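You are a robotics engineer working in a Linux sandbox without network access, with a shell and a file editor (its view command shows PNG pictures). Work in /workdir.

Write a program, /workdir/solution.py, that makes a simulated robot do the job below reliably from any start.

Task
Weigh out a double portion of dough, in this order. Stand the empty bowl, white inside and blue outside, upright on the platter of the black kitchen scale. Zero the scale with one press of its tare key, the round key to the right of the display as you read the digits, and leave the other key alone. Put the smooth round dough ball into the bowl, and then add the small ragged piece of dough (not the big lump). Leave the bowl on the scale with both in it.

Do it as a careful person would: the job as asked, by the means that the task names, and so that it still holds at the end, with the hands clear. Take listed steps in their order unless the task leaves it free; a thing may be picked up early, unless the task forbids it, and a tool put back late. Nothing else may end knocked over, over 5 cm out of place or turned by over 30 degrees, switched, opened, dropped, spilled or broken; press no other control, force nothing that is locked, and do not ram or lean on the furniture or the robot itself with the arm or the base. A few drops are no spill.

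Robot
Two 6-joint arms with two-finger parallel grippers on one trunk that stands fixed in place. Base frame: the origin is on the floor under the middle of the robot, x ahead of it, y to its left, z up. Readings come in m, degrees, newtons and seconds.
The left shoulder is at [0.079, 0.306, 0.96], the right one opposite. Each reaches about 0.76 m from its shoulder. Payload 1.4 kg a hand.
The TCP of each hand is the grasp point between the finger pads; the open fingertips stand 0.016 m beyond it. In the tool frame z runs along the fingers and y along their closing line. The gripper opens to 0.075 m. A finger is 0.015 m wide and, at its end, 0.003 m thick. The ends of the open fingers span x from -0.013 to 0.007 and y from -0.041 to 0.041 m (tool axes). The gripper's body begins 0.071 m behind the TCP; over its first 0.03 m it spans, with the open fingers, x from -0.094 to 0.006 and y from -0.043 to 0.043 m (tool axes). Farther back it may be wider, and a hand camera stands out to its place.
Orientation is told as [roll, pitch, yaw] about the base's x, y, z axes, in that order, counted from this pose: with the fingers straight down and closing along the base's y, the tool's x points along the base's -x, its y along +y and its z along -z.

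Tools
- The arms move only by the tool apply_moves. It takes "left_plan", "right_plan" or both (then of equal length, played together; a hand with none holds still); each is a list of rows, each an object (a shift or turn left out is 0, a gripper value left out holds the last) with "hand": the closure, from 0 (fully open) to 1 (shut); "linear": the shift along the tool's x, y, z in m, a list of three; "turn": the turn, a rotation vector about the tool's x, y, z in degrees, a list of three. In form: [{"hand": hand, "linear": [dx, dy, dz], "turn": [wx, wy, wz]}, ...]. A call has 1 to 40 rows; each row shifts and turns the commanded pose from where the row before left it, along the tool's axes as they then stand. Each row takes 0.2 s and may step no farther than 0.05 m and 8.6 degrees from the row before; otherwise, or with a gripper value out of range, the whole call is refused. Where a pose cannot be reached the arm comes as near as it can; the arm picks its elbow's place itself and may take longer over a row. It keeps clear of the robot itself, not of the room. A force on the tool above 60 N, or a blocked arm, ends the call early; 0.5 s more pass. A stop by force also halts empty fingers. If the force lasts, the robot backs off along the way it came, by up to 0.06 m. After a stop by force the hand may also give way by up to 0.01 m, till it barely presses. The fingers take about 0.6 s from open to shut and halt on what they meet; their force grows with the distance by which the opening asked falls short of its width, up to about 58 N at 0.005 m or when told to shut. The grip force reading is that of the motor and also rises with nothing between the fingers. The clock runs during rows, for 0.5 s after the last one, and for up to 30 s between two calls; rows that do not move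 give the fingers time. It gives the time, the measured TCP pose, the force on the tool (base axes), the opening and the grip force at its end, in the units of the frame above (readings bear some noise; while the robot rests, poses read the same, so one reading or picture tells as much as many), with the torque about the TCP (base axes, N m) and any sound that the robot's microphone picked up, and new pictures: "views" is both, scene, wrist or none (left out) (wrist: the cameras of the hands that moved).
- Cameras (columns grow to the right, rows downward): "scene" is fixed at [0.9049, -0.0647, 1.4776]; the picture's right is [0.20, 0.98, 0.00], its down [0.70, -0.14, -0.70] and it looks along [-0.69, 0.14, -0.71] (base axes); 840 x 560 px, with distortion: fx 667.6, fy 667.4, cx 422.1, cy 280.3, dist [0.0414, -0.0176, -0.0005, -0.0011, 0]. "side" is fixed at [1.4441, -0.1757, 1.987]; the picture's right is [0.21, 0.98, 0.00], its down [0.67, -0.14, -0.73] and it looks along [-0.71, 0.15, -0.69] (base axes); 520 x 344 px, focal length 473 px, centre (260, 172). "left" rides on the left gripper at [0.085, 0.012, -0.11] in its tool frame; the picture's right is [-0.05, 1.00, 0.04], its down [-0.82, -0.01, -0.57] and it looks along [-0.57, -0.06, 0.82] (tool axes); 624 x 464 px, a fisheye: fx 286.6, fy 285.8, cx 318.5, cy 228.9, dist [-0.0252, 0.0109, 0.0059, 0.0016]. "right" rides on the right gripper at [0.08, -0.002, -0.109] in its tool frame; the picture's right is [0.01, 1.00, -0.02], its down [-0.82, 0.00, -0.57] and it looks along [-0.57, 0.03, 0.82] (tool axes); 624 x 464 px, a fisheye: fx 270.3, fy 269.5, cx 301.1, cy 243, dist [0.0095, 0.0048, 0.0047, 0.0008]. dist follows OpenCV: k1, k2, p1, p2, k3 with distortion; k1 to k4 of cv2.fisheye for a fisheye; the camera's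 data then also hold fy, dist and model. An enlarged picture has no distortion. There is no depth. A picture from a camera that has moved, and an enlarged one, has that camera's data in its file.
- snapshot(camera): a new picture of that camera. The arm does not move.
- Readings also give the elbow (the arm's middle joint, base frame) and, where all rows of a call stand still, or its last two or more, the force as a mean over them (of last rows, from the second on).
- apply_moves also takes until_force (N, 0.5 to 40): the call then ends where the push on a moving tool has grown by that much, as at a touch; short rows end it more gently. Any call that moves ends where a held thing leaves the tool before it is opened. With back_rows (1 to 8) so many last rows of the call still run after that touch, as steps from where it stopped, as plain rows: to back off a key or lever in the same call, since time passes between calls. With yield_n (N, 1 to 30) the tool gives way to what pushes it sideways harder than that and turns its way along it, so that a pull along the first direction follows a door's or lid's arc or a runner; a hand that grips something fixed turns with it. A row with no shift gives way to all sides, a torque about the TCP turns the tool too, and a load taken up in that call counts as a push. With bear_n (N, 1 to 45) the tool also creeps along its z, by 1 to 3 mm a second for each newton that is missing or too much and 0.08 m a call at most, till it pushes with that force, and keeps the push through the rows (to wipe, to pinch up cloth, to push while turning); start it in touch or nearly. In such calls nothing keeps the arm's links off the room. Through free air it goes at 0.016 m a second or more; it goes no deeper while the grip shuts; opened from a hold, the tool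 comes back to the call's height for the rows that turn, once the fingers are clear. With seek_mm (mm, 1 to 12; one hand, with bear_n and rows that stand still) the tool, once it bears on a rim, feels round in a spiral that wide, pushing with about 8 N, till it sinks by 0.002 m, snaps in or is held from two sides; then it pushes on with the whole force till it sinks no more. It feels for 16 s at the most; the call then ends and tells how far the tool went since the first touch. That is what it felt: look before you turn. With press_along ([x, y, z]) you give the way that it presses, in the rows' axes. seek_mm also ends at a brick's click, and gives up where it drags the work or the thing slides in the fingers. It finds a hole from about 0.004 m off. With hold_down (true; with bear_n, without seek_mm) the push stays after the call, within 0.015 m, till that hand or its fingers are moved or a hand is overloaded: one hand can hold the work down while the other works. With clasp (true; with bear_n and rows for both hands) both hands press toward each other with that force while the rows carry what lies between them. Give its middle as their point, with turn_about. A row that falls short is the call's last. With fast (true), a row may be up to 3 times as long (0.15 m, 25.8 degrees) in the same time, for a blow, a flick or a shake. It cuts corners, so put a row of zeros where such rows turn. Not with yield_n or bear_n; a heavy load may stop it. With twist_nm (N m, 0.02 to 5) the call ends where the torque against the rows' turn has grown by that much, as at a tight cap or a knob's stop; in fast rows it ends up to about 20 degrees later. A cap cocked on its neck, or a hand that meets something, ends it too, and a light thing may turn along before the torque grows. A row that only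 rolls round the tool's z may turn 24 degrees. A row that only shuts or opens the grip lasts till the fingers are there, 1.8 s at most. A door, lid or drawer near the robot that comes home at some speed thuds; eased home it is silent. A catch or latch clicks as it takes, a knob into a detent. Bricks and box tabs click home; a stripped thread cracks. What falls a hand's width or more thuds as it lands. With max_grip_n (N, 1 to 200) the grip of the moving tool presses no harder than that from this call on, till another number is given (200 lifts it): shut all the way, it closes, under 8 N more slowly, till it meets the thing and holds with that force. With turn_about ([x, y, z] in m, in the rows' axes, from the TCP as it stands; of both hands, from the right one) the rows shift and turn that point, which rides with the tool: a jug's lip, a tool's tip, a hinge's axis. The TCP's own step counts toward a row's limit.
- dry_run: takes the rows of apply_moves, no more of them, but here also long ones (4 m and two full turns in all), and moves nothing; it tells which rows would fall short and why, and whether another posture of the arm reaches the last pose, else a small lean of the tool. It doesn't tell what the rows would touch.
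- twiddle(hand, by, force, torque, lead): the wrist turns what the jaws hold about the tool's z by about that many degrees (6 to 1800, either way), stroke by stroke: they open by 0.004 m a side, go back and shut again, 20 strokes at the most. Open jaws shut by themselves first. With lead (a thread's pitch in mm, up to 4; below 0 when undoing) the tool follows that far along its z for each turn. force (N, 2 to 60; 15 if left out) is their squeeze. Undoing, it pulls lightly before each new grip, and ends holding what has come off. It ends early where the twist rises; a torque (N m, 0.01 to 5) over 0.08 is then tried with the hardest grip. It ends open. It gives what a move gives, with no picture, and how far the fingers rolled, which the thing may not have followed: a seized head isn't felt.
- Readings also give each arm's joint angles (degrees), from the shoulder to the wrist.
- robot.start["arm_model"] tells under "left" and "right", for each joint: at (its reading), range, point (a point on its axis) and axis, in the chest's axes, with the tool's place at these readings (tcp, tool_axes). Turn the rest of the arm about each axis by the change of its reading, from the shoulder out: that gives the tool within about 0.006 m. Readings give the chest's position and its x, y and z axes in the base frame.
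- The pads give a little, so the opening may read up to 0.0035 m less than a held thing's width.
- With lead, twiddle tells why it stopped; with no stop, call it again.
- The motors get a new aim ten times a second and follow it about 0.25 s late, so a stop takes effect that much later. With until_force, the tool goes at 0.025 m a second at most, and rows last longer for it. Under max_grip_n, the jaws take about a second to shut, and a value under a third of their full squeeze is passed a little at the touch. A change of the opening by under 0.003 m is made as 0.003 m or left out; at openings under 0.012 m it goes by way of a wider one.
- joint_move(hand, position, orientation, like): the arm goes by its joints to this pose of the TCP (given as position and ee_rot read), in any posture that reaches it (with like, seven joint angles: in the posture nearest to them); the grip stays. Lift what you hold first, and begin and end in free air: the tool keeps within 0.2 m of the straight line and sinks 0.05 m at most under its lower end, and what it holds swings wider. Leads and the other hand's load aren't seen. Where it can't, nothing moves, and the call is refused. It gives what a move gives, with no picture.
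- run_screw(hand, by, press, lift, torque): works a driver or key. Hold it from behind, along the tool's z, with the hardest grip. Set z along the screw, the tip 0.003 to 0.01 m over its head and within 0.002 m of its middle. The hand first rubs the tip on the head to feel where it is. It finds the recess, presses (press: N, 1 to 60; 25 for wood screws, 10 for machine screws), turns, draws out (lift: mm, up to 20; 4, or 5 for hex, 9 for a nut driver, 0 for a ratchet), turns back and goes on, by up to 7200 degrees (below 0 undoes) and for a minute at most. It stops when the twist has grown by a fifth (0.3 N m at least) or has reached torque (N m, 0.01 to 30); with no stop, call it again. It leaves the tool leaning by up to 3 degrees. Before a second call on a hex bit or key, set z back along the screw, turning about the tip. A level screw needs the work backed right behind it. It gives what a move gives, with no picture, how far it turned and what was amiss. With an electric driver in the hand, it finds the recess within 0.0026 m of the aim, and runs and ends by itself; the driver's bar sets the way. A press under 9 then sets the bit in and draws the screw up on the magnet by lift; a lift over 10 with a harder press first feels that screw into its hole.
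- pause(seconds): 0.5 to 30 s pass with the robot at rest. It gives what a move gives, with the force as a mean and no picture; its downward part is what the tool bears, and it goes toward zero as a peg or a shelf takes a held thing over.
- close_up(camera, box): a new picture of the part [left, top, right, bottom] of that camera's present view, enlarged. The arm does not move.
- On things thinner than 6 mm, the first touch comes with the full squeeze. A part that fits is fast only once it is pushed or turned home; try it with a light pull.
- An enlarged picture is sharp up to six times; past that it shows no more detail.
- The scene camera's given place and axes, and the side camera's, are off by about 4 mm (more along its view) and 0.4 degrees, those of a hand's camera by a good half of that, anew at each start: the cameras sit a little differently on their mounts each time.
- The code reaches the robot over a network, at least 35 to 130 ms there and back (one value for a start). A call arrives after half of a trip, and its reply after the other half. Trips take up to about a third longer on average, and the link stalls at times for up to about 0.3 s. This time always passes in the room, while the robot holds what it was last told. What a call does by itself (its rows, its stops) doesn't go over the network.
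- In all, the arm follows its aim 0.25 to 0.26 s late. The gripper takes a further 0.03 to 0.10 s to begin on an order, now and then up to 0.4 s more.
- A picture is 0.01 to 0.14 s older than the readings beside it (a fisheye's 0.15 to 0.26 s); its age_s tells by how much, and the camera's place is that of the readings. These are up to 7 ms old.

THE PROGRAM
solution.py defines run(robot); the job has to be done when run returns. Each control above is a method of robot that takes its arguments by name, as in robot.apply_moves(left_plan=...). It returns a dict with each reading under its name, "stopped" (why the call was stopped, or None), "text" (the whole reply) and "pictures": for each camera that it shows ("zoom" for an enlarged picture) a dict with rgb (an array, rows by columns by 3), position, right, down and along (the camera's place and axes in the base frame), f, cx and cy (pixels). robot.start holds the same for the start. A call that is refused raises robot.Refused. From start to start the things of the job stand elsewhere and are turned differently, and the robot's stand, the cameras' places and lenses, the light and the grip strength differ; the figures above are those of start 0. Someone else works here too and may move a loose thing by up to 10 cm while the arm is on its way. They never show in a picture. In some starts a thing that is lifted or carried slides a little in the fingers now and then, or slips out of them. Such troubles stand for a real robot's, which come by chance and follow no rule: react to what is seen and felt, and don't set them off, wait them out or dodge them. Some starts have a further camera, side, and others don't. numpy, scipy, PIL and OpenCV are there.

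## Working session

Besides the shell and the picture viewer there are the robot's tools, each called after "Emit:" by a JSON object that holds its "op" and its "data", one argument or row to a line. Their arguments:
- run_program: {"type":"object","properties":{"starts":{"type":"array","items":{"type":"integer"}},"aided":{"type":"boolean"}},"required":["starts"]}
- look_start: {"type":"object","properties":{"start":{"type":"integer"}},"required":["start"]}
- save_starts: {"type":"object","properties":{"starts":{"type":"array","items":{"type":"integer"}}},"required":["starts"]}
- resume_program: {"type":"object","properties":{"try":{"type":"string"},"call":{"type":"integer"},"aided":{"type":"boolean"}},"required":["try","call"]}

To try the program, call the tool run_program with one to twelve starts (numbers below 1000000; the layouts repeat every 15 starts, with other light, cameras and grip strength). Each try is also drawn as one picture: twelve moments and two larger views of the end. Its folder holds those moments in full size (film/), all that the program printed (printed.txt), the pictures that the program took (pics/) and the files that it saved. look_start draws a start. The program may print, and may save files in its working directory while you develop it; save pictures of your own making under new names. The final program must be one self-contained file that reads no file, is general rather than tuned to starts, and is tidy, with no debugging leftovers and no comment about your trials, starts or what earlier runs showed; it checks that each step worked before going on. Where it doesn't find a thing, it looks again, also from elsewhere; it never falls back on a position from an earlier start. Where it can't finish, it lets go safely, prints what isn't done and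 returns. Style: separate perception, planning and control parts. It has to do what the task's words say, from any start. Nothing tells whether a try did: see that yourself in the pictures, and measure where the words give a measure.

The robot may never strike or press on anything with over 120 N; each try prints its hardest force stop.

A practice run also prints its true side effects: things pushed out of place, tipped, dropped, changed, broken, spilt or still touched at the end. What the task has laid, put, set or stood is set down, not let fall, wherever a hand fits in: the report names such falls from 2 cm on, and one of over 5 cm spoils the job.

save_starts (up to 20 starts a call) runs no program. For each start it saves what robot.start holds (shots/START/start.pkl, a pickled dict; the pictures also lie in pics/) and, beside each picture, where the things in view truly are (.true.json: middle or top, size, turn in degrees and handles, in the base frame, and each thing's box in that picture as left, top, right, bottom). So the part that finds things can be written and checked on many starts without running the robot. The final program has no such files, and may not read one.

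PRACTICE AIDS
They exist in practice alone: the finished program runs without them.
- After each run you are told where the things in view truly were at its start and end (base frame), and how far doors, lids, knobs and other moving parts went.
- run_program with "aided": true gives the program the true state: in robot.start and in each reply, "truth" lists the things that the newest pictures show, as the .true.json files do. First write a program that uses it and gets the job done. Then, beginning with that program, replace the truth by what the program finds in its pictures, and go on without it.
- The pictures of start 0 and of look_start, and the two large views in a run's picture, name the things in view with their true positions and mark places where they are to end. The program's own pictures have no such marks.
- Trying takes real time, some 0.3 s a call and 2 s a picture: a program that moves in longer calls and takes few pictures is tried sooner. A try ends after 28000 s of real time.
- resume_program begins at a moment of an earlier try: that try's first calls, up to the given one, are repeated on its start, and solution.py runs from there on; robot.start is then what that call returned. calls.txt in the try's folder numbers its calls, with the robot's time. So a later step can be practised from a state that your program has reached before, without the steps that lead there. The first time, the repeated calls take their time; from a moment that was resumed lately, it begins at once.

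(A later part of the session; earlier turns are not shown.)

Emit:
{"op": "run_program", "data": {
  "starts": [25,28,31,32,34,35,36,37,38,39,40,41],
  "aided": true
}}

```text
start 25: the program ran to its end; ended at 210 s after 174 calls; force stops 0; side effects: none; picture: runs/030_start25/film.png
truly, at the start (base frame, m): cereal bowl middle [0.358, -0.356, 0.75], turned -165.0 degrees; scale platter top [0.332, -0.094, 0.744], turned 175.0 degrees; tare key middle [0.294, 0.013, 0.737], slid to -0.0 (shut 0.0, open 0.002); dough ball middle [0.264, 0.154, 0.728]; torn dough piece middle [0.363, 0.155, 0.724]; power key middle [0.388, 0.005, 0.737], slid to -0.0 (shut 0.0, open 0.002); kitchen scale middle [0.334, -0.064, 0.73], turned 175.0 degrees; ball tray middle [0.669, -0.286, 0.724], turned 96.0 degrees
truly, at the end (base frame, m): cereal bowl middle [0.332, -0.093, 0.778], turned -132.0 degrees; scale platter top [0.332, -0.094, 0.744], turned 175.0 degrees; tare key middle [0.294, 0.013, 0.737], slid to -0.0 (shut 0.0, open 0.002); dough ball middle [0.343, -0.097, 0.765]; torn dough piece middle [0.307, -0.099, 0.761]; kitchen scale middle [0.334, -0.064, 0.73], turned 175.0 degrees; dough lump middle [0.635, 0.225, 0.742]; ball tray middle [0.669, -0.286, 0.724], turned 96.0 degrees; power key middle [0.388, 0.005, 0.737], slid to -0.0 (shut 0.0, open 0.002)
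truly, parts that move: tare key slides from 0 (shut) to 2 (open) mm: -0 at the start, -0 to 1.5 on the way, -0 at the end; power key slides from 0 (shut) to 2 (open) mm: -0 at the start, -0 to -0 on the way, -0 at the end
Done: the bowl stands on the zeroed scale with both portions of dough in it.

start 28: the program ran to its end; ended at 210 s after 163 calls; force stops 0; side effects: none; picture: runs/030_start28/film.png
truly, at the start (base frame, m): cereal bowl middle [0.571, -0.117, 0.744], turned -122.0 degrees; scale platter top [0.388, 0.101, 0.738], turned -131.0 degrees; tare key middle [0.279, 0.134, 0.731], slid to -0.0 (shut 0.0, open 0.002); dough ball middle [0.182, 0.246, 0.722]; torn dough piece middle [0.259, 0.309, 0.718]; power key middle [0.341, 0.205, 0.731], slid to -0.0 (shut 0.0, open 0.002); kitchen scale middle [0.365, 0.121, 0.724], turned -131.0 degrees; dough lump middle [0.429, 0.532, 0.736]; dough tray middle [0.456, 0.515, 0.718], turned 132.0 degrees
truly, at the end (base frame, m): cereal bowl middle [0.393, 0.101, 0.772], turned -93.0 degrees; scale platter top [0.39, 0.101, 0.738], turned -131.0 degrees; tare key middle [0.281, 0.134, 0.731], slid to -0.0 (shut 0.0, open 0.002); dough ball middle [0.395, 0.089, 0.757]; torn dough piece middle [0.418, 0.103, 0.757]; power key middle [0.343, 0.205, 0.731], slid to -0.0 (shut 0.0, open 0.002); dough lump middle [0.429, 0.532, 0.736]; dough tray middle [0.456, 0.515, 0.718], turned 132.0 degrees; kitchen scale middle [0.367, 0.121, 0.724], turned -131.0 degrees
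truly, parts that move: tare key slides from 0 (shut) to 2 (open) mm: -0 at the start, -0 to 1.4 on the way, -0 at the end; power key slides from 0 (shut) to 2 (open) mm: -0 at the start, -0 to -0 on the way, -0 at the end
Done: the bowl stands on the zeroed scale with both portions of dough in it.

start 31: the program ran to its end; ended at 206 s after 171 calls; force stops 0; side effects: none; picture: runs/030_start31/film.png
truly, at the start (base frame, m): cereal bowl middle [0.281, -0.326, 0.75], turned 104.0 degrees; scale platter top [0.293, -0.077, 0.744], turned 169.0 degrees; tare key middle [0.267, 0.034, 0.737], slid to -0.0 (shut 0.0, open 0.002); dough ball middle [0.279, 0.186, 0.729]; torn dough piece middle [0.377, 0.168, 0.724]; power key middle [0.359, 0.015, 0.737], slid to -0.0 (shut 0.0, open 0.002); kitchen scale middle [0.299, -0.047, 0.73], turned 169.0 degrees; ball tray middle [0.589, -0.326, 0.725], turned 84.0 degrees
truly, at the end (base frame, m): cereal bowl middle [0.287, -0.073, 0.778], turned 120.0 degrees; scale platter top [0.293, -0.077, 0.744], turned 169.0 degrees; tare key middle [0.267, 0.034, 0.737], slid to -0.0 (shut 0.0, open 0.002); dough ball middle [0.297, -0.082, 0.765]; torn dough piece middle [0.261, -0.074, 0.762]; ball tray middle [0.589, -0.326, 0.725], turned 84.0 degrees; kitchen scale middle [0.299, -0.047, 0.73], turned 169.0 degrees; power key middle [0.359, 0.015, 0.737], slid to -0.0 (shut 0.0, open 0.002)
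truly, parts that move: tare key slides from 0 (shut) to 2 (open) mm: -0 at the start, -0 to 1.2 on the way, -0 at the end; power key slides from 0 (shut) to 2 (open) mm: -0 at the start, -0 to -0 on the way, -0 at the end
Done: the bowl stands on the zeroed scale with both portions of dough in it.

start 32: the program ran to its end; ended at 196 s after 154 calls; force stops 0; side effects: none; picture: runs/030_start32/film.png
truly, at the start (base frame, m): cereal bowl middle [0.583, -0.106, 0.759], turned 115.0 degrees; scale platter top [0.384, 0.07, 0.753], turned -147.0 degrees; tare key middle [0.288, 0.13, 0.746], slid to -0.0 (shut 0.0, open 0.002); dough ball middle [0.169, 0.208, 0.737]; torn dough piece middle [0.242, 0.276, 0.733]; power key middle [0.366, 0.182, 0.746], slid to -0.0 (shut 0.0, open 0.002); kitchen scale middle [0.367, 0.095, 0.739], turned -147.0 degrees; dough lump middle [0.397, 0.51, 0.751]; dough tray middle [0.425, 0.494, 0.733], turned 136.0 degrees
truly, at the end (base frame, m): cereal bowl middle [0.385, 0.066, 0.787], turned 136.0 degrees; scale platter top [0.384, 0.07, 0.753], turned -147.0 degrees; tare key middle [0.288, 0.13, 0.746], slid to -0.0 (shut 0.0, open 0.002); dough ball middle [0.371, 0.061, 0.773]; torn dough piece middle [0.406, 0.057, 0.771]; dough lump middle [0.397, 0.51, 0.751]; dough tray middle [0.425, 0.494, 0.733], turned 136.0 degrees; power key middle [0.366, 0.182, 0.746], slid to -0.0 (shut 0.0, open 0.002); kitchen scale middle [0.367, 0.095, 0.739], turned -147.0 degrees
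truly, parts that move: tare key slides from 0 (shut) to 2 (open) mm: -0 at the start, -0 to 1.5 on the way, -0 at the end; power key slides from 0 (shut) to 2 (open) mm: -0 at the start, -0 to -0 on the way, -0 at the end
Done: the bowl stands on the zeroed scale with both portions of dough in it.

start 34: the program ran to its end; ended at 230 s after 169 calls; force stops 0; side effects: none; picture: runs/030_start34/film.png
truly, at the start (base frame, m): cereal bowl middle [0.565, -0.116, 0.746], turned 129.0 degrees; scale platter top [0.442, 0.05, 0.74], turned -139.0 degrees; tare key middle [0.338, 0.097, 0.733], slid to -0.0 (shut 0.0, open 0.002); dough ball middle [0.221, 0.201, 0.725]; torn dough piece middle [0.297, 0.266, 0.72]; power key middle [0.409, 0.159, 0.733], slid to -0.0 (shut 0.0, open 0.002); kitchen scale middle [0.422, 0.073, 0.726], turned -139.0 degrees; dough lump middle [0.459, 0.495, 0.738]; dough tray middle [0.487, 0.478, 0.72], turned 134.0 degrees
truly, at the end (base frame, m): cereal bowl middle [0.443, 0.05, 0.774], turned 142.0 degrees; scale platter top [0.442, 0.05, 0.74], turned -139.0 degrees; tare key middle [0.338, 0.097, 0.733], slid to -0.0 (shut 0.0, open 0.002); dough ball middle [0.449, 0.044, 0.76]; torn dough piece middle [0.423, 0.062, 0.757]; dough lump middle [0.459, 0.495, 0.738]; dough tray middle [0.487, 0.478, 0.72], turned 134.0 degrees; power key middle [0.409, 0.159, 0.733], slid to -0.0 (shut 0.0, open 0.002); kitchen scale middle [0.422, 0.073, 0.726], turned -139.0 degrees
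truly, parts that move: tare key slides from 0 (shut) to 2 (open) mm: -0 at the start, -0 to 1.5 on the way, -0 at the end; power key slides from 0 (shut) to 2 (open) mm: -0 at the start, -0 to -0 on the way, -0 at the end
Done: the bowl stands on the zeroed scale with both portions of dough in it.

start 35: the program ran to its end; ended at 195 s after 153 calls; force stops 0; side effects: none; picture: runs/030_start35/film.png
truly, at the start (base frame, m): cereal bowl middle [0.481, -0.076, 0.758], turned -134.0 degrees; scale platter top [0.375, 0.173, 0.751], turned -129.0 degrees; tare key middle [0.265, 0.201, 0.744], slid to -0.0 (shut 0.0, open 0.002); dough ball middle [0.176, 0.33, 0.736]; torn dough piece middle [0.258, 0.386, 0.731]; power key middle [0.324, 0.275, 0.744], slid to -0.0 (shut 0.0, open 0.002); kitchen scale middle [0.352, 0.192, 0.737], turned -129.0 degrees; dough lump middle [0.445, 0.595, 0.749]; dough tray middle [0.471, 0.575, 0.732], turned 127.0 degrees
truly, at the end (base frame, m): cereal bowl middle [0.375, 0.174, 0.785], turned -86.0 degrees; scale platter top [0.375, 0.173, 0.751], turned -129.0 degrees; tare key middle [0.265, 0.201, 0.744], slid to -0.0 (shut 0.0, open 0.002); dough ball middle [0.365, 0.178, 0.772]; torn dough piece middle [0.396, 0.157, 0.771]; power key middle [0.324, 0.275, 0.744], slid to -0.0 (shut 0.0, open 0.002); kitchen scale middle [0.352, 0.192, 0.737], turned -129.0 degrees; dough lump middle [0.445, 0.595, 0.749]; dough tray middle [0.471, 0.575, 0.732], turned 127.0 degrees
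truly, parts that move: tare key slides from 0 (shut) to 2 (open) mm: -0 at the start, -0 to 1.5 on the way, -0 at the end; power key slides from 0 (shut) to 2 (open) mm: -0 at the start, -0 to -0 on the way, -0 at the end
Done: the bowl stands on the zeroed scale with both portions of dough in it.

start 36: the program ran to its end; ended at 207 s after 150 calls; force stops 0; side effects: none; picture: runs/030_start36/film.png
truly, at the start (base frame, m): cereal bowl middle [0.522, -0.174, 0.752], turned 125.0 degrees; scale platter top [0.351, 0.112, 0.745], turned -130.0 degrees; tare key middle [0.242, 0.143, 0.739], slid to -0.0 (shut 0.0, open 0.002); dough ball middle [0.156, 0.272, 0.73]; torn dough piece middle [0.238, 0.328, 0.725]; power key middle [0.302, 0.215, 0.739], slid to -0.0 (shut 0.0, open 0.002); kitchen scale middle [0.328, 0.132, 0.732], turned -130.0 degrees; dough lump middle [0.425, 0.536, 0.744]; dough tray middle [0.451, 0.516, 0.726], turned 127.0 degrees
truly, at the end (base frame, m): cereal bowl middle [0.348, 0.111, 0.779], turned 173.0 degrees; scale platter top [0.351, 0.112, 0.745], turned -130.0 degrees; tare key middle [0.242, 0.143, 0.739], slid to -0.0 (shut 0.0, open 0.002); dough ball middle [0.344, 0.1, 0.765]; torn dough piece middle [0.366, 0.118, 0.763]; power key middle [0.302, 0.215, 0.739], slid to -0.0 (shut 0.0, open 0.002); dough lump middle [0.425, 0.536, 0.744]; dough tray middle [0.451, 0.516, 0.726], turned 127.0 degrees; kitchen scale middle [0.328, 0.132, 0.732], turned -130.0 degrees
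truly, parts that move: tare key slides from 0 (shut) to 2 (open) mm: -0 at the start, -0 to 1.5 on the way, -0 at the end; power key slides from 0 (shut) to 2 (open) mm: -0 at the start, -0 to -0 on the way, -0 at the end
Done: the bowl stands on the zeroed scale with both portions of dough in it.

start 37: the program ran to its end; ended at 240 s after 187 calls; force stops 0; side effects: none; picture: runs/030_start37/film.png
truly, at the start (base frame, m): cereal bowl middle [0.564, -0.14, 0.749], turned 152.0 degrees; scale platter top [0.387, 0.107, 0.743], turned -129.0 degrees; tare key middle [0.277, 0.135, 0.736], slid to -0.0 (shut 0.0, open 0.002); dough ball middle [0.172, 0.234, 0.728]; torn dough piece middle [0.243, 0.303, 0.723]; power key middle [0.337, 0.208, 0.736], slid to -0.0 (shut 0.0, open 0.002); kitchen scale middle [0.364, 0.126, 0.729], turned -129.0 degrees; dough lump middle [0.393, 0.54, 0.741]; dough tray middle [0.422, 0.524, 0.724], turned 137.0 degrees
truly, at the end (base frame, m): cereal bowl middle [0.386, 0.108, 0.777], turned -173.0 degrees; scale platter top [0.387, 0.107, 0.743], turned -129.0 degrees; tare key middle [0.278, 0.135, 0.736], slid to -0.0 (shut 0.0, open 0.002); dough ball middle [0.372, 0.096, 0.763]; torn dough piece middle [0.403, 0.109, 0.76]; dough lump middle [0.393, 0.54, 0.741]; power key middle [0.337, 0.208, 0.736], slid to -0.0 (shut 0.0, open 0.002); dough tray middle [0.422, 0.524, 0.724], turned 137.0 degrees; kitchen scale middle [0.364, 0.126, 0.729], turned -129.0 degrees
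truly, parts that move: tare key slides from 0 (shut) to 2 (open) mm: -0 at the start, -0 to 1.5 on the way, -0 at the end; power key slides from 0 (shut) to 2 (open) mm: -0 at the start, -0 to -0 on the way, -0 at the end
Done: the bowl stands on the zeroed scale with both portions of dough in it.

start 38: the program ran to its end; ended at 215 s after 149 calls; force stops 0; side effects: none; picture: runs/030_start38/film.png
truly, at the start (base frame, m): cereal bowl middle [0.548, -0.136, 0.756], turned 110.0 degrees; scale platter top [0.399, 0.109, 0.75], turned -146.0 degrees; tare key middle [0.303, 0.168, 0.743], slid to -0.0 (shut 0.0, open 0.002); dough ball middle [0.205, 0.264, 0.735]; torn dough piece middle [0.285, 0.323, 0.73]; power key middle [0.381, 0.221, 0.743], slid to -0.0 (shut 0.0, open 0.002); kitchen scale middle [0.383, 0.134, 0.736], turned -146.0 degrees
truly, at the end (base frame, m): cereal bowl middle [0.397, 0.113, 0.784], turned 147.0 degrees; scale platter top [0.399, 0.109, 0.75], turned -146.0 degrees; tare key middle [0.303, 0.168, 0.743], slid to -0.0 (shut 0.0, open 0.002); dough ball middle [0.406, 0.098, 0.77]; torn dough piece middle [0.39, 0.129, 0.767]; power key middle [0.381, 0.221, 0.743], slid to -0.0 (shut 0.0, open 0.002); dough lump middle [0.465, 0.538, 0.748]; dough tray middle [0.491, 0.519, 0.73], turned 129.0 degrees; kitchen scale middle [0.383, 0.134, 0.736], turned -146.0 degrees
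truly, parts that move: tare key slides from 0 (shut) to 2 (open) mm: -0 at the start, -0 to 1.5 on the way, -0 at the end; power key slides from 0 (shut) to 2 (open) mm: -0 at the start, -0 to -0 on the way, -0 at the end
Done: the bowl stands on the zeroed scale with both portions of dough in it.

start 39: the program ran to its end; ended at 188 s after 162 calls; force stops 0; side effects: none; picture: runs/030_start39/film.png
truly, at the start (base frame, m): cereal bowl middle [0.262, -0.304, 0.744], turned 97.0 degrees; scale platter top [0.339, -0.098, 0.738], turned -171.0 degrees; tare key middle [0.277, -0.002, 0.731], slid to -0.0 (shut 0.0, open 0.002); dough ball middle [0.279, 0.142, 0.723]; torn dough piece middle [0.378, 0.139, 0.718]; power key middle [0.37, 0.012, 0.731], slid to -0.0 (shut 0.0, open 0.002); kitchen scale middle [0.334, -0.068, 0.724], turned -171.0 degrees
truly, at the end (base frame, m): cereal bowl middle [0.338, -0.099, 0.772], turned 102.0 degrees; scale platter top [0.339, -0.098, 0.738], turned -171.0 degrees; tare key middle [0.277, -0.002, 0.731], slid to -0.0 (shut 0.0, open 0.002); dough ball middle [0.335, -0.108, 0.757]; torn dough piece middle [0.362, -0.102, 0.755]; kitchen scale middle [0.334, -0.068, 0.724], turned -171.0 degrees; ball tray middle [0.661, -0.318, 0.718], turned 93.0 degrees; power key middle [0.37, 0.012, 0.731], slid to -0.0 (shut 0.0, open 0.002)
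truly, parts that move: tare key slides from 0 (shut) to 2 (open) mm: -0 at the start, -0 to 1.2 on the way, -0 at the end; power key slides from 0 (shut) to 2 (open) mm: -0 at the start, -0 to -0 on the way, -0 at the end
Done: the bowl stands on the zeroed scale with both portions of dough in it.

start 40: the program ran to its end; ended at 192 s after 152 calls; force stops 0; side effects: none; picture: runs/030_start40/film.png
truly, at the start (base frame, m): cereal bowl middle [0.358, -0.356, 0.75], turned -165.0 degrees; scale platter top [0.332, -0.094, 0.744], turned 175.0 degrees; tare key middle [0.294, 0.013, 0.737], slid to -0.0 (shut 0.0, open 0.002); dough ball middle [0.264, 0.154, 0.728]; torn dough piece middle [0.363, 0.155, 0.724]; power key middle [0.388, 0.005, 0.737], slid to -0.0 (shut 0.0, open 0.002); kitchen scale middle [0.334, -0.064, 0.73], turned 175.0 degrees
truly, at the end (base frame, m): cereal bowl middle [0.334, -0.096, 0.778], turned -133.0 degrees; scale platter top [0.332, -0.094, 0.744], turned 175.0 degrees; tare key middle [0.294, 0.013, 0.737], slid to -0.0 (shut 0.0, open 0.002); dough ball middle [0.345, -0.099, 0.764]; torn dough piece middle [0.312, -0.097, 0.761]; kitchen scale middle [0.334, -0.064, 0.73], turned 175.0 degrees; dough lump middle [0.635, 0.225, 0.742]; ball tray middle [0.669, -0.286, 0.724], turned 96.0 degrees; power key middle [0.388, 0.005, 0.737], slid to -0.0 (shut 0.0, open 0.002)
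truly, parts that move: tare key slides from 0 (shut) to 2 (open) mm: -0 at the start, -0 to 1.5 on the way, -0 at the end; power key slides from 0 (shut) to 2 (open) mm: -0 at the start, -0 to -0 on the way, -0 at the end
Done: the bowl stands on the zeroed scale with both portions of dough in it.

start 41: the program ran to its end; ended at 189 s after 148 calls; force stops 0; side effects: none; picture: runs/030_start41/film.png
truly, at the start (base frame, m): cereal bowl middle [0.488, -0.06, 0.759], turned 51.0 degrees; scale platter top [0.341, 0.231, 0.753], turned -144.0 degrees; tare key middle [0.243, 0.288, 0.746], slid to -0.0 (shut 0.0, open 0.002); dough ball middle [0.149, 0.39, 0.738]; torn dough piece middle [0.23, 0.448, 0.733]; power key middle [0.319, 0.343, 0.746], slid to -0.0 (shut 0.0, open 0.002); kitchen scale middle [0.324, 0.256, 0.739], turned -144.0 degrees
truly, at the end (base frame, m): cereal bowl middle [0.338, 0.228, 0.787], turned 107.0 degrees; scale platter top [0.341, 0.231, 0.753], turned -144.0 degrees; tare key middle [0.243, 0.288, 0.746], slid to -0.0 (shut 0.0, open 0.002); dough ball middle [0.349, 0.231, 0.774]; torn dough piece middle [0.321, 0.211, 0.772]; power key middle [0.319, 0.343, 0.746], slid to -0.0 (shut 0.0, open 0.002); kitchen scale middle [0.324, 0.256, 0.739], turned -144.0 degrees; dough lump middle [0.413, 0.661, 0.751]; dough tray middle [0.439, 0.641, 0.733], turned 128.0 degrees
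truly, parts that move: tare key slides from 0 (shut) to 2 (open) mm: -0 at the start, -0 to 1.5 on the way, -0 at the end; power key slides from 0 (shut) to 2 (open) mm: -0 at the start, -0 to -0 on the way, -0 at the end
Done: the bowl stands on the zeroed scale with both portions of dough in it.
```

```bash
cd /workdir/dev; cat build.sh an.sh lg.sh; ls /workdir /workdir/*/ | head -100; wc -l parts/*
```

```text
#!/bin/bash
cd /workdir/dev
if [ "$1" = final ]; then cat parts/*.py > ../solution.py; else cat parts/*.py debug.py > ../solution.py; fi
python -c "compile(open('/workdir/solution.py').read(),'s','exec')"; wc -l ../solution.py
#!/bin/bash
# an.sh RUN : anomalies
for d in /workdir/runs/$1_*; do echo "## ${d##*/}"; grep -E "NONE|NOT REG|TEXT|DRY|PRINT|EXC|one_digit False" $d/log.txt | grep -v "heard: click\|Done:" | sed -e 's/ cpu [0-9.]*//' -e 's/\[ */[/g' -e 's/  */ /g' -e 's/ #[0-9]*//' -e 's/find //' -e 's/ NONE/-/'| cut -c1-${2:-90} | tr '\n' '|'; echo; done
#!/bin/bash
# lg.sh start from_time to_time
d=$(ls -d /workdir/runs/*_start$1 | tail -1)
awk -v a=${2:-0} -v b=${3:-9999} '$1>=a && $1<=b' $d/log.txt | grep -v " route \|scene view" | sed -e 's/ cpu [0-9.]*//' -e 's/\[ */[/g' -e 's/  */ /g' -e 's/ F \[[^]]*\]//' -e "s/\"[a-z]* joints allow[^\"]*\", //" | cut -c1-170
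/workdir:
dev
pics
runs
shots
solution.py
start0
view

/workdir/dev/:
all.py
an.sh
build.sh
cam0.py
cands.pkl
core0.py
debug.py
e1.py
e2.py
e3.py
e4.py
e5.py
e6.py
e7.py
e8.py
ed.py
good1.py
head.py
keep
lg.sh
mkds.py
nd.pkl
nd.py
o0
o1
parts
parts_bak1
parts_bak2
sc.pkl
sg.py
si.py
st.py
sur0.pkl
sur1.pkl
sv.py
t_c.py
t_c2.py
t_ch.py
t_col.py
t_col2.py
t_colr.py
t_d3.py
t_det.py
t_det2.py
t_do.py
t_dp.py
t_f1.py
t_f2.py
t_f3.py
t_fin.py
t_fin2.py
t_g.py
t_gd.py
t_gd2.py
t_gd3.py
t_gd4.py
t_gd5.py
t_gd6.py
t_gd7.py
t_gd8.py
t_h.py
t_in.py
t_in2.py
t_j.py
t_mv.py
t_nd.py
t_nd2.py
t_nd3.py
t_p.py
t_r.py
t_r2.py
t_r3.py
t_r4.py
t_reach.py
t_reg.py
t_rt.py
t_sc.py
t_sc2.py
t_sq.py
t_sur.py
t_x.py
t_x2.py
util.py

/workdir/pics/:

/workdir/runs/:
002_start0
003_start18
004_start10
   47 parts/00_head.py
   61 parts/10_geom.py
   89 parts/20_view.py
   32 parts/22_hand.py
  103 parts/25_reg.py
  380 parts/30_things.py
   37 parts/35_display.py
   79 parts/40_kin.py
  283 parts/50_plan.py
  189 parts/60_arm.py
  452 parts/70_job.py
 1752 total
```

```bash
cd /workdir/dev; ./an.sh 030 2>&1 | head -80
```

```text
## 030_start25
131.2 ball hand-|179.7 piece hand-|
## 030_start28
137.4 ball hand-|185.5 piece hand-|
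## 030_start31
132.4 ball hand-|179.0 piece hand-|
## 030_start32
108.8 ball hand-|108.8 ball scene-|126.6 ball hand-|171.3 piece hand-|
## 030_start34
153.5 ball hand-|189.2 piece hand-|189.2 piece scene-|202.9 piece hand-|
## 030_start35
126.2 ball hand-|170.7 piece hand-|
## 030_start36
116.5 ball hand-|116.5 ball scene-|135.5 ball hand-|168.7 piece hand-|168.7 piece scene-|181.4 piece hand-|
## 030_start37
124.0 DRY left hand would fall short: row 11, 12 (row 11: the arm would meet the robot's b|128.5 DRY left hand would fall short: row 3 (row 3: the arm would meet the robot's body; s|129.6 TEXT ["left hand out of reach, approached as far as the arm can: row 2 (row 2: the a|129.6 DRY left hand would fall short: row 1, 2, 3 (row 1: the arm would meet the robot's b|130.6 DRY left hand would fall short: row 1, 2, 3 (row 1: the arm would meet the robot's b|164.1 ball hand-|197.4 piece hand-|197.4 piece scene-|213.2 piece hand-|
## 030_start38
137.7 ball hand-|178.8 piece hand-|178.8 piece scene-|191.5 piece hand-|
## 030_start39
 75.2 look 7 left NOT REGISTERED area 0.005 jump [0. 0. 0.] tcp [273.4 -5.4 64.4]|106.1 ball hand-|106.1 ball scene-|119.1 ball hand-|161.0 piece hand-|
## 030_start40
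101.7 ball hand-|101.7 ball scene-|116.7 ball hand-|163.8 piece hand-|
## 030_start41
 99.0 ball hand-| 99.0 ball scene-|116.8 ball hand-|163.7 piece hand-|
```

```bash
cd /workdir/dev/parts; cat 00_head.py 10_geom.py 20_view.py 22_hand.py 25_reg.py
```

```text
"""Weigh out a double portion of dough: bowl on the scale, tare, dough ball in, ragged piece in.

Perception finds the hands' true places by matching their pictures to the table's grain in the
scene picture, and the things by their shapes. Planning picks grasps and paths that keep the hand
clear of the robot's own beam and of the things. Control moves the soft arms and checks each step.
"""
import contextlib
import copy
import itertools
import re
from dataclasses import dataclass, replace

import cv2
import numpy as np
from scipy.linalg import block_diag
from scipy.optimize import least_squares
from scipy.spatial.transform import Rotation

# The robot: the beam that carries both arms, and the fingers (tool frame).
BEAM_LOW, BEAM_HIGH = np.array([-0.08, -0.43, 0.80]), np.array([0.16, 0.43, 0.86])
ROBOT_POSTS = [((0.0, 0.0, 0.0), 0.07), ((0.06, 0.3, 0.86), 0.06), ((0.06, -0.3, 0.86), 0.06)]  # foot, radius
GUARD_MARGIN = 0.006  # how far the robot's own guard keeps the hand from the beam
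FULL_GAP = 0.075
TIP_Z = 0.016
FINGER_SECTIONS = [(TIP_Z, -0.005, 0.003), (-0.011, -0.026, 0.007), (-0.048, -0.072, 0.022),
                   (-0.053, -0.09, 0.024)]  # z, x of the slanted edge, thickness
FINGER_OUTLINE = [((0.0076, 0.0214, -0.0467), (0.0076, 0.0064, -0.0107)),
                  ((0.0076, 0.0064, -0.0107), (0.0076, 0.0027, 0.0123)),
                  ((-0.0044, 0.0, 0.0133), (-0.0114, -0.0003, 0.0033)),
                  ((-0.0114, -0.0003, 0.0033), (-0.0644, 0.0045, -0.0447))]  # the edges that its camera sees
WORK_MIDDLE = np.array([0.37, 0.1])  # the middle of the space before the robot

# Nominal sizes in m. The table's height is only the first guess of a measurement.
TABLE_GUESS = 0.72
BOWL_RADIUS, BOWL_HEIGHT, BOWL_FLOOR, BOWL_FOOT = 0.0745, 0.068, 0.011, 0.033
SCALE_HALF = np.array([0.080, 0.106])
DISPLAY_TO_MIDDLE, DISPLAY_TO_PLATTER = 0.075, 0.103
PLATTER_HEIGHT, KEY_HEIGHT, KEY_RADIUS, KEY_SIDE = 0.028, 0.022, 0.009, 0.047
BALL_RADIUS, PIECE_HEIGHT = 0.0125, 0.018
DISPLAY_STEP = 0.0004  # a pixel of the display's picture

# How things are taken.
PINCH_LEAN, PINCH_DEPTH, PINCH_GAP, BOWL_GRIP_N = np.radians(20), 0.016, 0.04, 60
DOUGH_GRIP_Z, DOUGH_GRIP_N = 0.008, 0.5
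DOUGH_GAPS = {"ball": (0.041, 0.021), "piece": (0.05, 0.017)}  # round it, and holding it


# ---------------------------------------------------------------- geometry

UP = np.array([0.0, 0.0, 1.0])
FINGERS_DOWN = np.diag([-1.0, 1.0, -1.0])


def unit(v):
    v = np.asarray(v, float)
    return v / np.linalg.norm(v, axis=-1, keepdims=True)


def norm(v):
    return np.linalg.norm(v, axis=-1)


def rot(axis, angle):
    """Rotation matrices about coordinate axis 0, 1 or 2."""
    angle = np.asarray(angle, float)
    i, j = (axis + 1) % 3, (axis + 2) % 3
    R = np.zeros(angle.shape + (3, 3))
    R[..., axis, axis] = 1
    R[..., i, i] = R[..., j, j] = np.cos(angle)
    R[..., j, i] = np.sin(angle)
    R[..., i, j] = -np.sin(angle)
    return R


def turn(vector):
    return Rotation.from_rotvec(vector).as_matrix()


def turn_of(R):
    return Rotation.from_matrix(R).as_rotvec()


def turn_between(a, b):
    """The shortest turn that takes the direction a to b."""
    axis = np.cross(a, b)
    return turn(unit(axis + 1e-12) * np.arctan2(norm(axis), a @ b))


def heading(angle):
    """Level unit vectors at these compass angles."""
    angle = np.asarray(angle, float)
    return np.stack([np.cos(angle), np.sin(angle), np.zeros_like(angle)], -1)


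def line(a, b, spacing):
    return np.linspace(a, b, int(norm(np.subtract(b, a)) / spacing) + 2)


def box_distance(beyond):
    """The signed distance to a box, from how far a point lies beyond its faces along each axis."""
    return norm(np.maximum(beyond, 0)) + np.minimum(beyond.max(-1), 0)


def combinations(*values):
    """All combinations of the values, as one flat array for each argument."""
    return [grid.ravel() for grid in np.meshgrid(*values, indexing="ij")]


# ---------------------------------------------------------------- perception

def blur(image, sigma):
    return cv2.GaussianBlur(np.asarray(image, np.float32), (0, 0), sigma)


def disc(radius):
    return cv2.getStructuringElement(cv2.MORPH_ELLIPSE, (2 * int(radius) + 1,) * 2)


class View:
    """A picture together with its camera's lens and place."""

    def __init__(self, picture):
        self.rgb = np.asarray(picture["rgb"], np.float32)
        self.p = np.array(picture["position"], float)
        u, _, vt = np.linalg.svd(np.array([picture[k] for k in ("right", "down", "along")], float).T)
        self.R = u @ vt
        self.focal = np.array([picture["f"], picture.get("fy", picture["f"])], float)
        self.centre = np.array([picture["cx"], picture["cy"]], float) - 0.5
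        self.fisheye = picture.get("model") == "fisheye"
        self.dist = np.array(picture.get("dist", np.zeros(5)), float)
        self.size = np.array(self.rgb.shape[1::-1])
        self.free = np.ones(self.rgb.shape[:2], np.uint8)  # 0 where the robot blocks the view
        self.pivot = self.p  # the point whose place is best known: of a hand's camera, the TCP

    def shift(self, change):
        self.p, self.R = self.p + change[:3], turn(change[3:]) @ self.R

    def project(self, points):
        c = (np.asarray(points, float) - self.p) @ self.R
        k = self.dist
        if self.fisheye:
            r = norm(c[..., :2]) + 1e-12
            t = np.arctan2(r, c[..., 2])
            t2 = t * t
            n = c[..., :2] * (t * (1 + t2 * (k[0] + t2 * (k[1] + t2 * (k[2] + t2 * k[3])))) / r)[..., None]
            seen = t < 1.12
        else:
            n = c[..., :2] / np.maximum(c[..., 2:], 1e-6)
            r2 = (n * n).sum(-1, keepdims=True)
            seen = r2[..., 0] < (1.5 if k.any() else 30.0)
            tangential = k[[3, 2]]
            n = n * (1 + r2 * (k[0] + r2 * (k[1] + r2 * k[4])) + 2 * (n @ tangential)[..., None]) + r2 * tangential
        return np.where(seen[..., None], n * self.focal + self.centre, -1e4)

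    def rays(self, pixels):
        n = ((np.asarray(pixels, float) - self.centre) / self.focal).reshape(-1, 1, 2)
        undistort = cv2.fisheye.undistortPoints if self.fisheye else cv2.undistortPoints
        n = undistort(n, np.eye(3), self.dist).reshape(-1, 2)
        return unit(np.c_[n, np.ones(len(n))] @ self.R.T)

    def sample(self, points):
        """The colours at a 2-D array of points, and whether each is in view."""
        uv = self.project(points).astype(np.float32)
        rgb = cv2.remap(self.rgb, uv, None, cv2.INTER_LINEAR, borderMode=cv2.BORDER_REPLICATE)
        seen = cv2.remap(self.free, uv, None, cv2.INTER_NEAREST) > 0
        return rgb, seen & ~self.behind_beam(points)

    def without(self, points):
        """This view, less the part that a convex body with these points covers."""
        view = copy.copy(self)
        view.free = self.free.copy()
        uv = self.project(points)
        uv = uv[uv[:, 0] > -5e3].astype(np.int32)
        if len(uv) > 2:
            cv2.fillConvexPoly(view.free, cv2.convexHull(uv), 0)
            cv2.polylines(view.free, [cv2.convexHull(uv)], True, 0, 8 if self.fisheye else 2)
        return view

    def behind_beam(self, points):
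        way = np.asarray(points, float) - self.p + 1e-9
        margin = 0.005 * self.fisheye
        a, b = (BEAM_LOW - margin - self.p) / way, (BEAM_HIGH + margin - self.p) / way
        return np.maximum(np.minimum(a, b).max(-1), 0) < np.minimum(np.maximum(a, b).min(-1), 1)

    def at_height(self, points, z):
        """Where the lines of sight through these points have the height z."""
        way = np.asarray(points, float) - self.p
        return self.p + way * ((z - self.p[2]) / way[..., 2])[..., None]


def level_grid(centre, half, step):
    """A square of points on the level plane through centre; rows run along y, columns along x."""
    t = np.arange(-round(half / step), round(half / step) + 1) * step
    x, y = np.meshgrid(t, t)
    return np.asarray(centre, float) + np.stack([x, y, np.zeros_like(x)], -1)


def finger_points(gap, spacing):
    """Points along the edges of both fingers, in the tool frame."""
    rings = np.array([[(x, gap / 2 + y, z) for x, y in ((heel, 0), (0.007, 0), (0.007, thick), (heel, thick))]
                      for z, heel, thick in FINGER_SECTIONS])
    edges = [*zip(rings[:-1].reshape(-1, 3), rings[1:].reshape(-1, 3)), *zip(rings[-1], np.roll(rings[-1], 1, 0))]
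    points = np.concatenate([line(a, b, spacing) for a, b in edges])
    return np.r_[points, points * [1, -1, 1]]


def without_gripper(view, gap):
    """A hand view that is placed in the tool frame, less the part that the gripper covers."""
    plate = np.array(list(itertools.product((-0.094, 0.006), (-0.06, 0.06), (-0.058, -0.085, -0.13))))
    for part in (*np.split(finger_points(gap, 0.01), 2), plate):
        view = view.without(part)
    return view


def fit_mount(view, gap):
    """The shift of a hand view (placed in the tool frame) that puts the fingers' outline on their dark edges."""
    half = np.concatenate([np.linspace(a, b, 12) for a, b in FINGER_OUTLINE]) + [0, gap / 2, 0]
    across = np.sign(half[:, :1]) * [0, 0.0006, 0]
    points, across = np.r_[half, half * [1, -1, 1]], np.r_[across, -across]
    shift = np.zeros(3)
    for step, count in ((0.0015, 7), (0.0007, 3), (0.0003, 3)):
        shifts = shift + step * np.array(list(itertools.product(range(-count, count + 1), repeat=3)))
        outer, inner = (np.log(view.sample(points + side - shifts[:, None])[0].mean(-1) + 10)
                        for side in (across, -across))
        scores = np.tanh((outer - inner) / 0.8).mean(1)
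        shift = shifts[scores.argmax()]
    return shift, scores.max()


def grain(view, grid):
    """The pattern of the table's top on a level grid, freed of the lighting, and where it is seen."""
    rgb, seen = view.sample(grid)
    if not seen.any():
        return np.zeros(seen.shape, np.float32), np.zeros(seen.shape, np.float32)
    grey = rgb.mean(-1)
    step = grid[0, 1, 0] - grid[0, 0, 0]
    tone = cv2.medianBlur(grey.astype(np.uint8), 2 * int(0.02 / step) + 1)
    seen &= tone > 0.45 * np.percentile(grey[seen], 85)
    inside = cv2.erode(seen.astype(np.uint8), disc(2)).astype(np.float32)
    level = np.log(grey + 25) * inside
    detail = (blur(level, 1) / (blur(inside, 1) + 1e-4) - blur(level, 4) / (blur(inside, 4) + 1e-4)) * inside
    return detail / np.sqrt(blur(detail ** 2, 4) + 0.008 ** 2), inside


def grid_flow(view, points):
    """How points of a level plane shift in x and y when the camera shifts and turns: shape (..., 2, 6)."""
    way = points - view.p
    motion = np.concatenate([np.broadcast_to(np.eye(3), way.shape[:-1] + (3, 3)),
                             np.cross(np.eye(3), way[..., None, :])], -2)
    slope = (way[..., :2] / way[..., 2:])[..., None, :]
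    return np.swapaxes(motion[..., :2] - slope * motion[..., 2:], -1, -2)


class Table:
    """The table's grain in the scene picture: the map in which the hands' true places are found."""

    def __init__(self, scene):
        self.scene = scene
        self.z = TABLE_GUESS
        self.drift = np.zeros(7)  # corrections so far: the scene camera's shift and turn, the table's height
        self.prior = np.diag(1 / np.array([0.003] * 3 + [0.005] * 3 + [0.03]) ** 2)

    def adopt(self, picture):
        """A later picture of the scene camera, with that camera's corrected place."""
        view = View(picture)
        view.shift(self.drift[:6])
        return view

    def vote(self, view, span):
        """Turns the view by the rotation, up to span about each axis, on which most patches agree."""
        height = view.p[2] - self.z
        step, half, reach = max(0.002, height / 110), 10, 24
        grid = level_grid([*view.p[:2], self.z], min(2.5 * height, 0.55), step)
        mine, inside = grain(view, grid)
        theirs, known = grain(self.scene, grid)
        theirs = np.pad(theirs, reach)
        t = np.linspace(-span, span, 2 * int(span / 0.013) + 1)
        turns = np.stack(np.meshgrid(t, t, t), -1).reshape(-1, 3)
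        moves = np.c_[np.cross(turns, view.p - view.pivot), turns]
        votes = -0.1 * norm(turns)
        for i, j in itertools.product(range(half, len(grid) - half, half), repeat=2):
            patch = np.s_[i - half:i + half + 1, j - half:j + half + 1]
            if inside[patch].mean() > 0.7 and known[patch].any():
                around = theirs[i - half:i + half + 1 + 2 * reach, j - half:j + half + 1 + 2 * reach]
                match = cv2.matchTemplate(around, mine[patch], cv2.TM_CCORR) / mine[patch].size
                match = np.pad(cv2.dilate(np.maximum(match, 0) ** 2, np.ones((3, 3))), 1)
                shift = np.rint(grid_flow(view, grid[i, j]) @ moves.T / step).astype(int)
                column, row = np.clip(shift + reach + 1, 0, 2 * reach + 2)
                votes += match[row, column]
        view.shift(moves[votes.argmax()])

    def register(self, view, span, survey=False):
        """Moves a hand view to where its grain matches the map; gives the matched area and the place's covariance.

        With survey, the table's height and the scene camera's place are corrected as well."""
        first_p, first_R = view.p.copy(), view.R.copy()
        at_tcp = np.eye(6)
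        at_tcp[:3, 3:] = np.cross(np.eye(3), view.pivot - view.p).T
        prior = at_tcp.T @ np.diag(1 / np.array([0.004] * 3 + [0.06] * 3) ** 2) @ at_tcp
        if survey:
            prior = block_diag(prior, self.prior)
        self.vote(view, span)
        for step in [0.005] * 5 + [0.003] * 4 + [0.0018] * 3:
            height = view.p[2] - self.z
            grid = level_grid([*view.p[:2], self.z], min(2.5 * height, 0.45), step)
            (mine, inside), (theirs, known) = grain(view, grid), grain(self.scene, grid)
            match = 2 * blur(mine * theirs, 6) / (blur(mine ** 2 + theirs ** 2, 6) + 0.1) * inside * known
            used = match > 0.3
            points = grid[used]
            weight = 0.05 * np.minimum(2 * match[used] - 0.6, 1) ** 2
            weight /= 1 + (norm(points - view.p) ** 2 / height / 0.6) ** 2
            flow = grid_flow(view, points)
            drift = np.r_[view.p - first_p, turn_of(view.R @ first_R.T)]
            if survey:
                other = grid_flow(self.scene, points)
                flow = np.concatenate([flow, -other, (other - flow)[..., 2:3]], -1)
                drift = np.r_[drift, self.drift]
            gy, gx = np.gradient((mine + theirs) / 2 / step)
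            J = gx[used, None] * flow[:, 0] + gy[used, None] * flow[:, 1]
            information = J.T @ (J * weight[:, None]) + prior
            change = np.linalg.solve(information, J.T @ (weight * (mine - theirs)[used]) - prior @ drift)
            view.shift(change[:6])
            if survey:
                self.correct(change[6:])
        return (match > 0.55).sum() * step ** 2, np.linalg.inv(information[:6, :6])

    def correct(self, change):
        self.drift += change
        self.scene.shift(change[:6])
        self.z += change[6]
```

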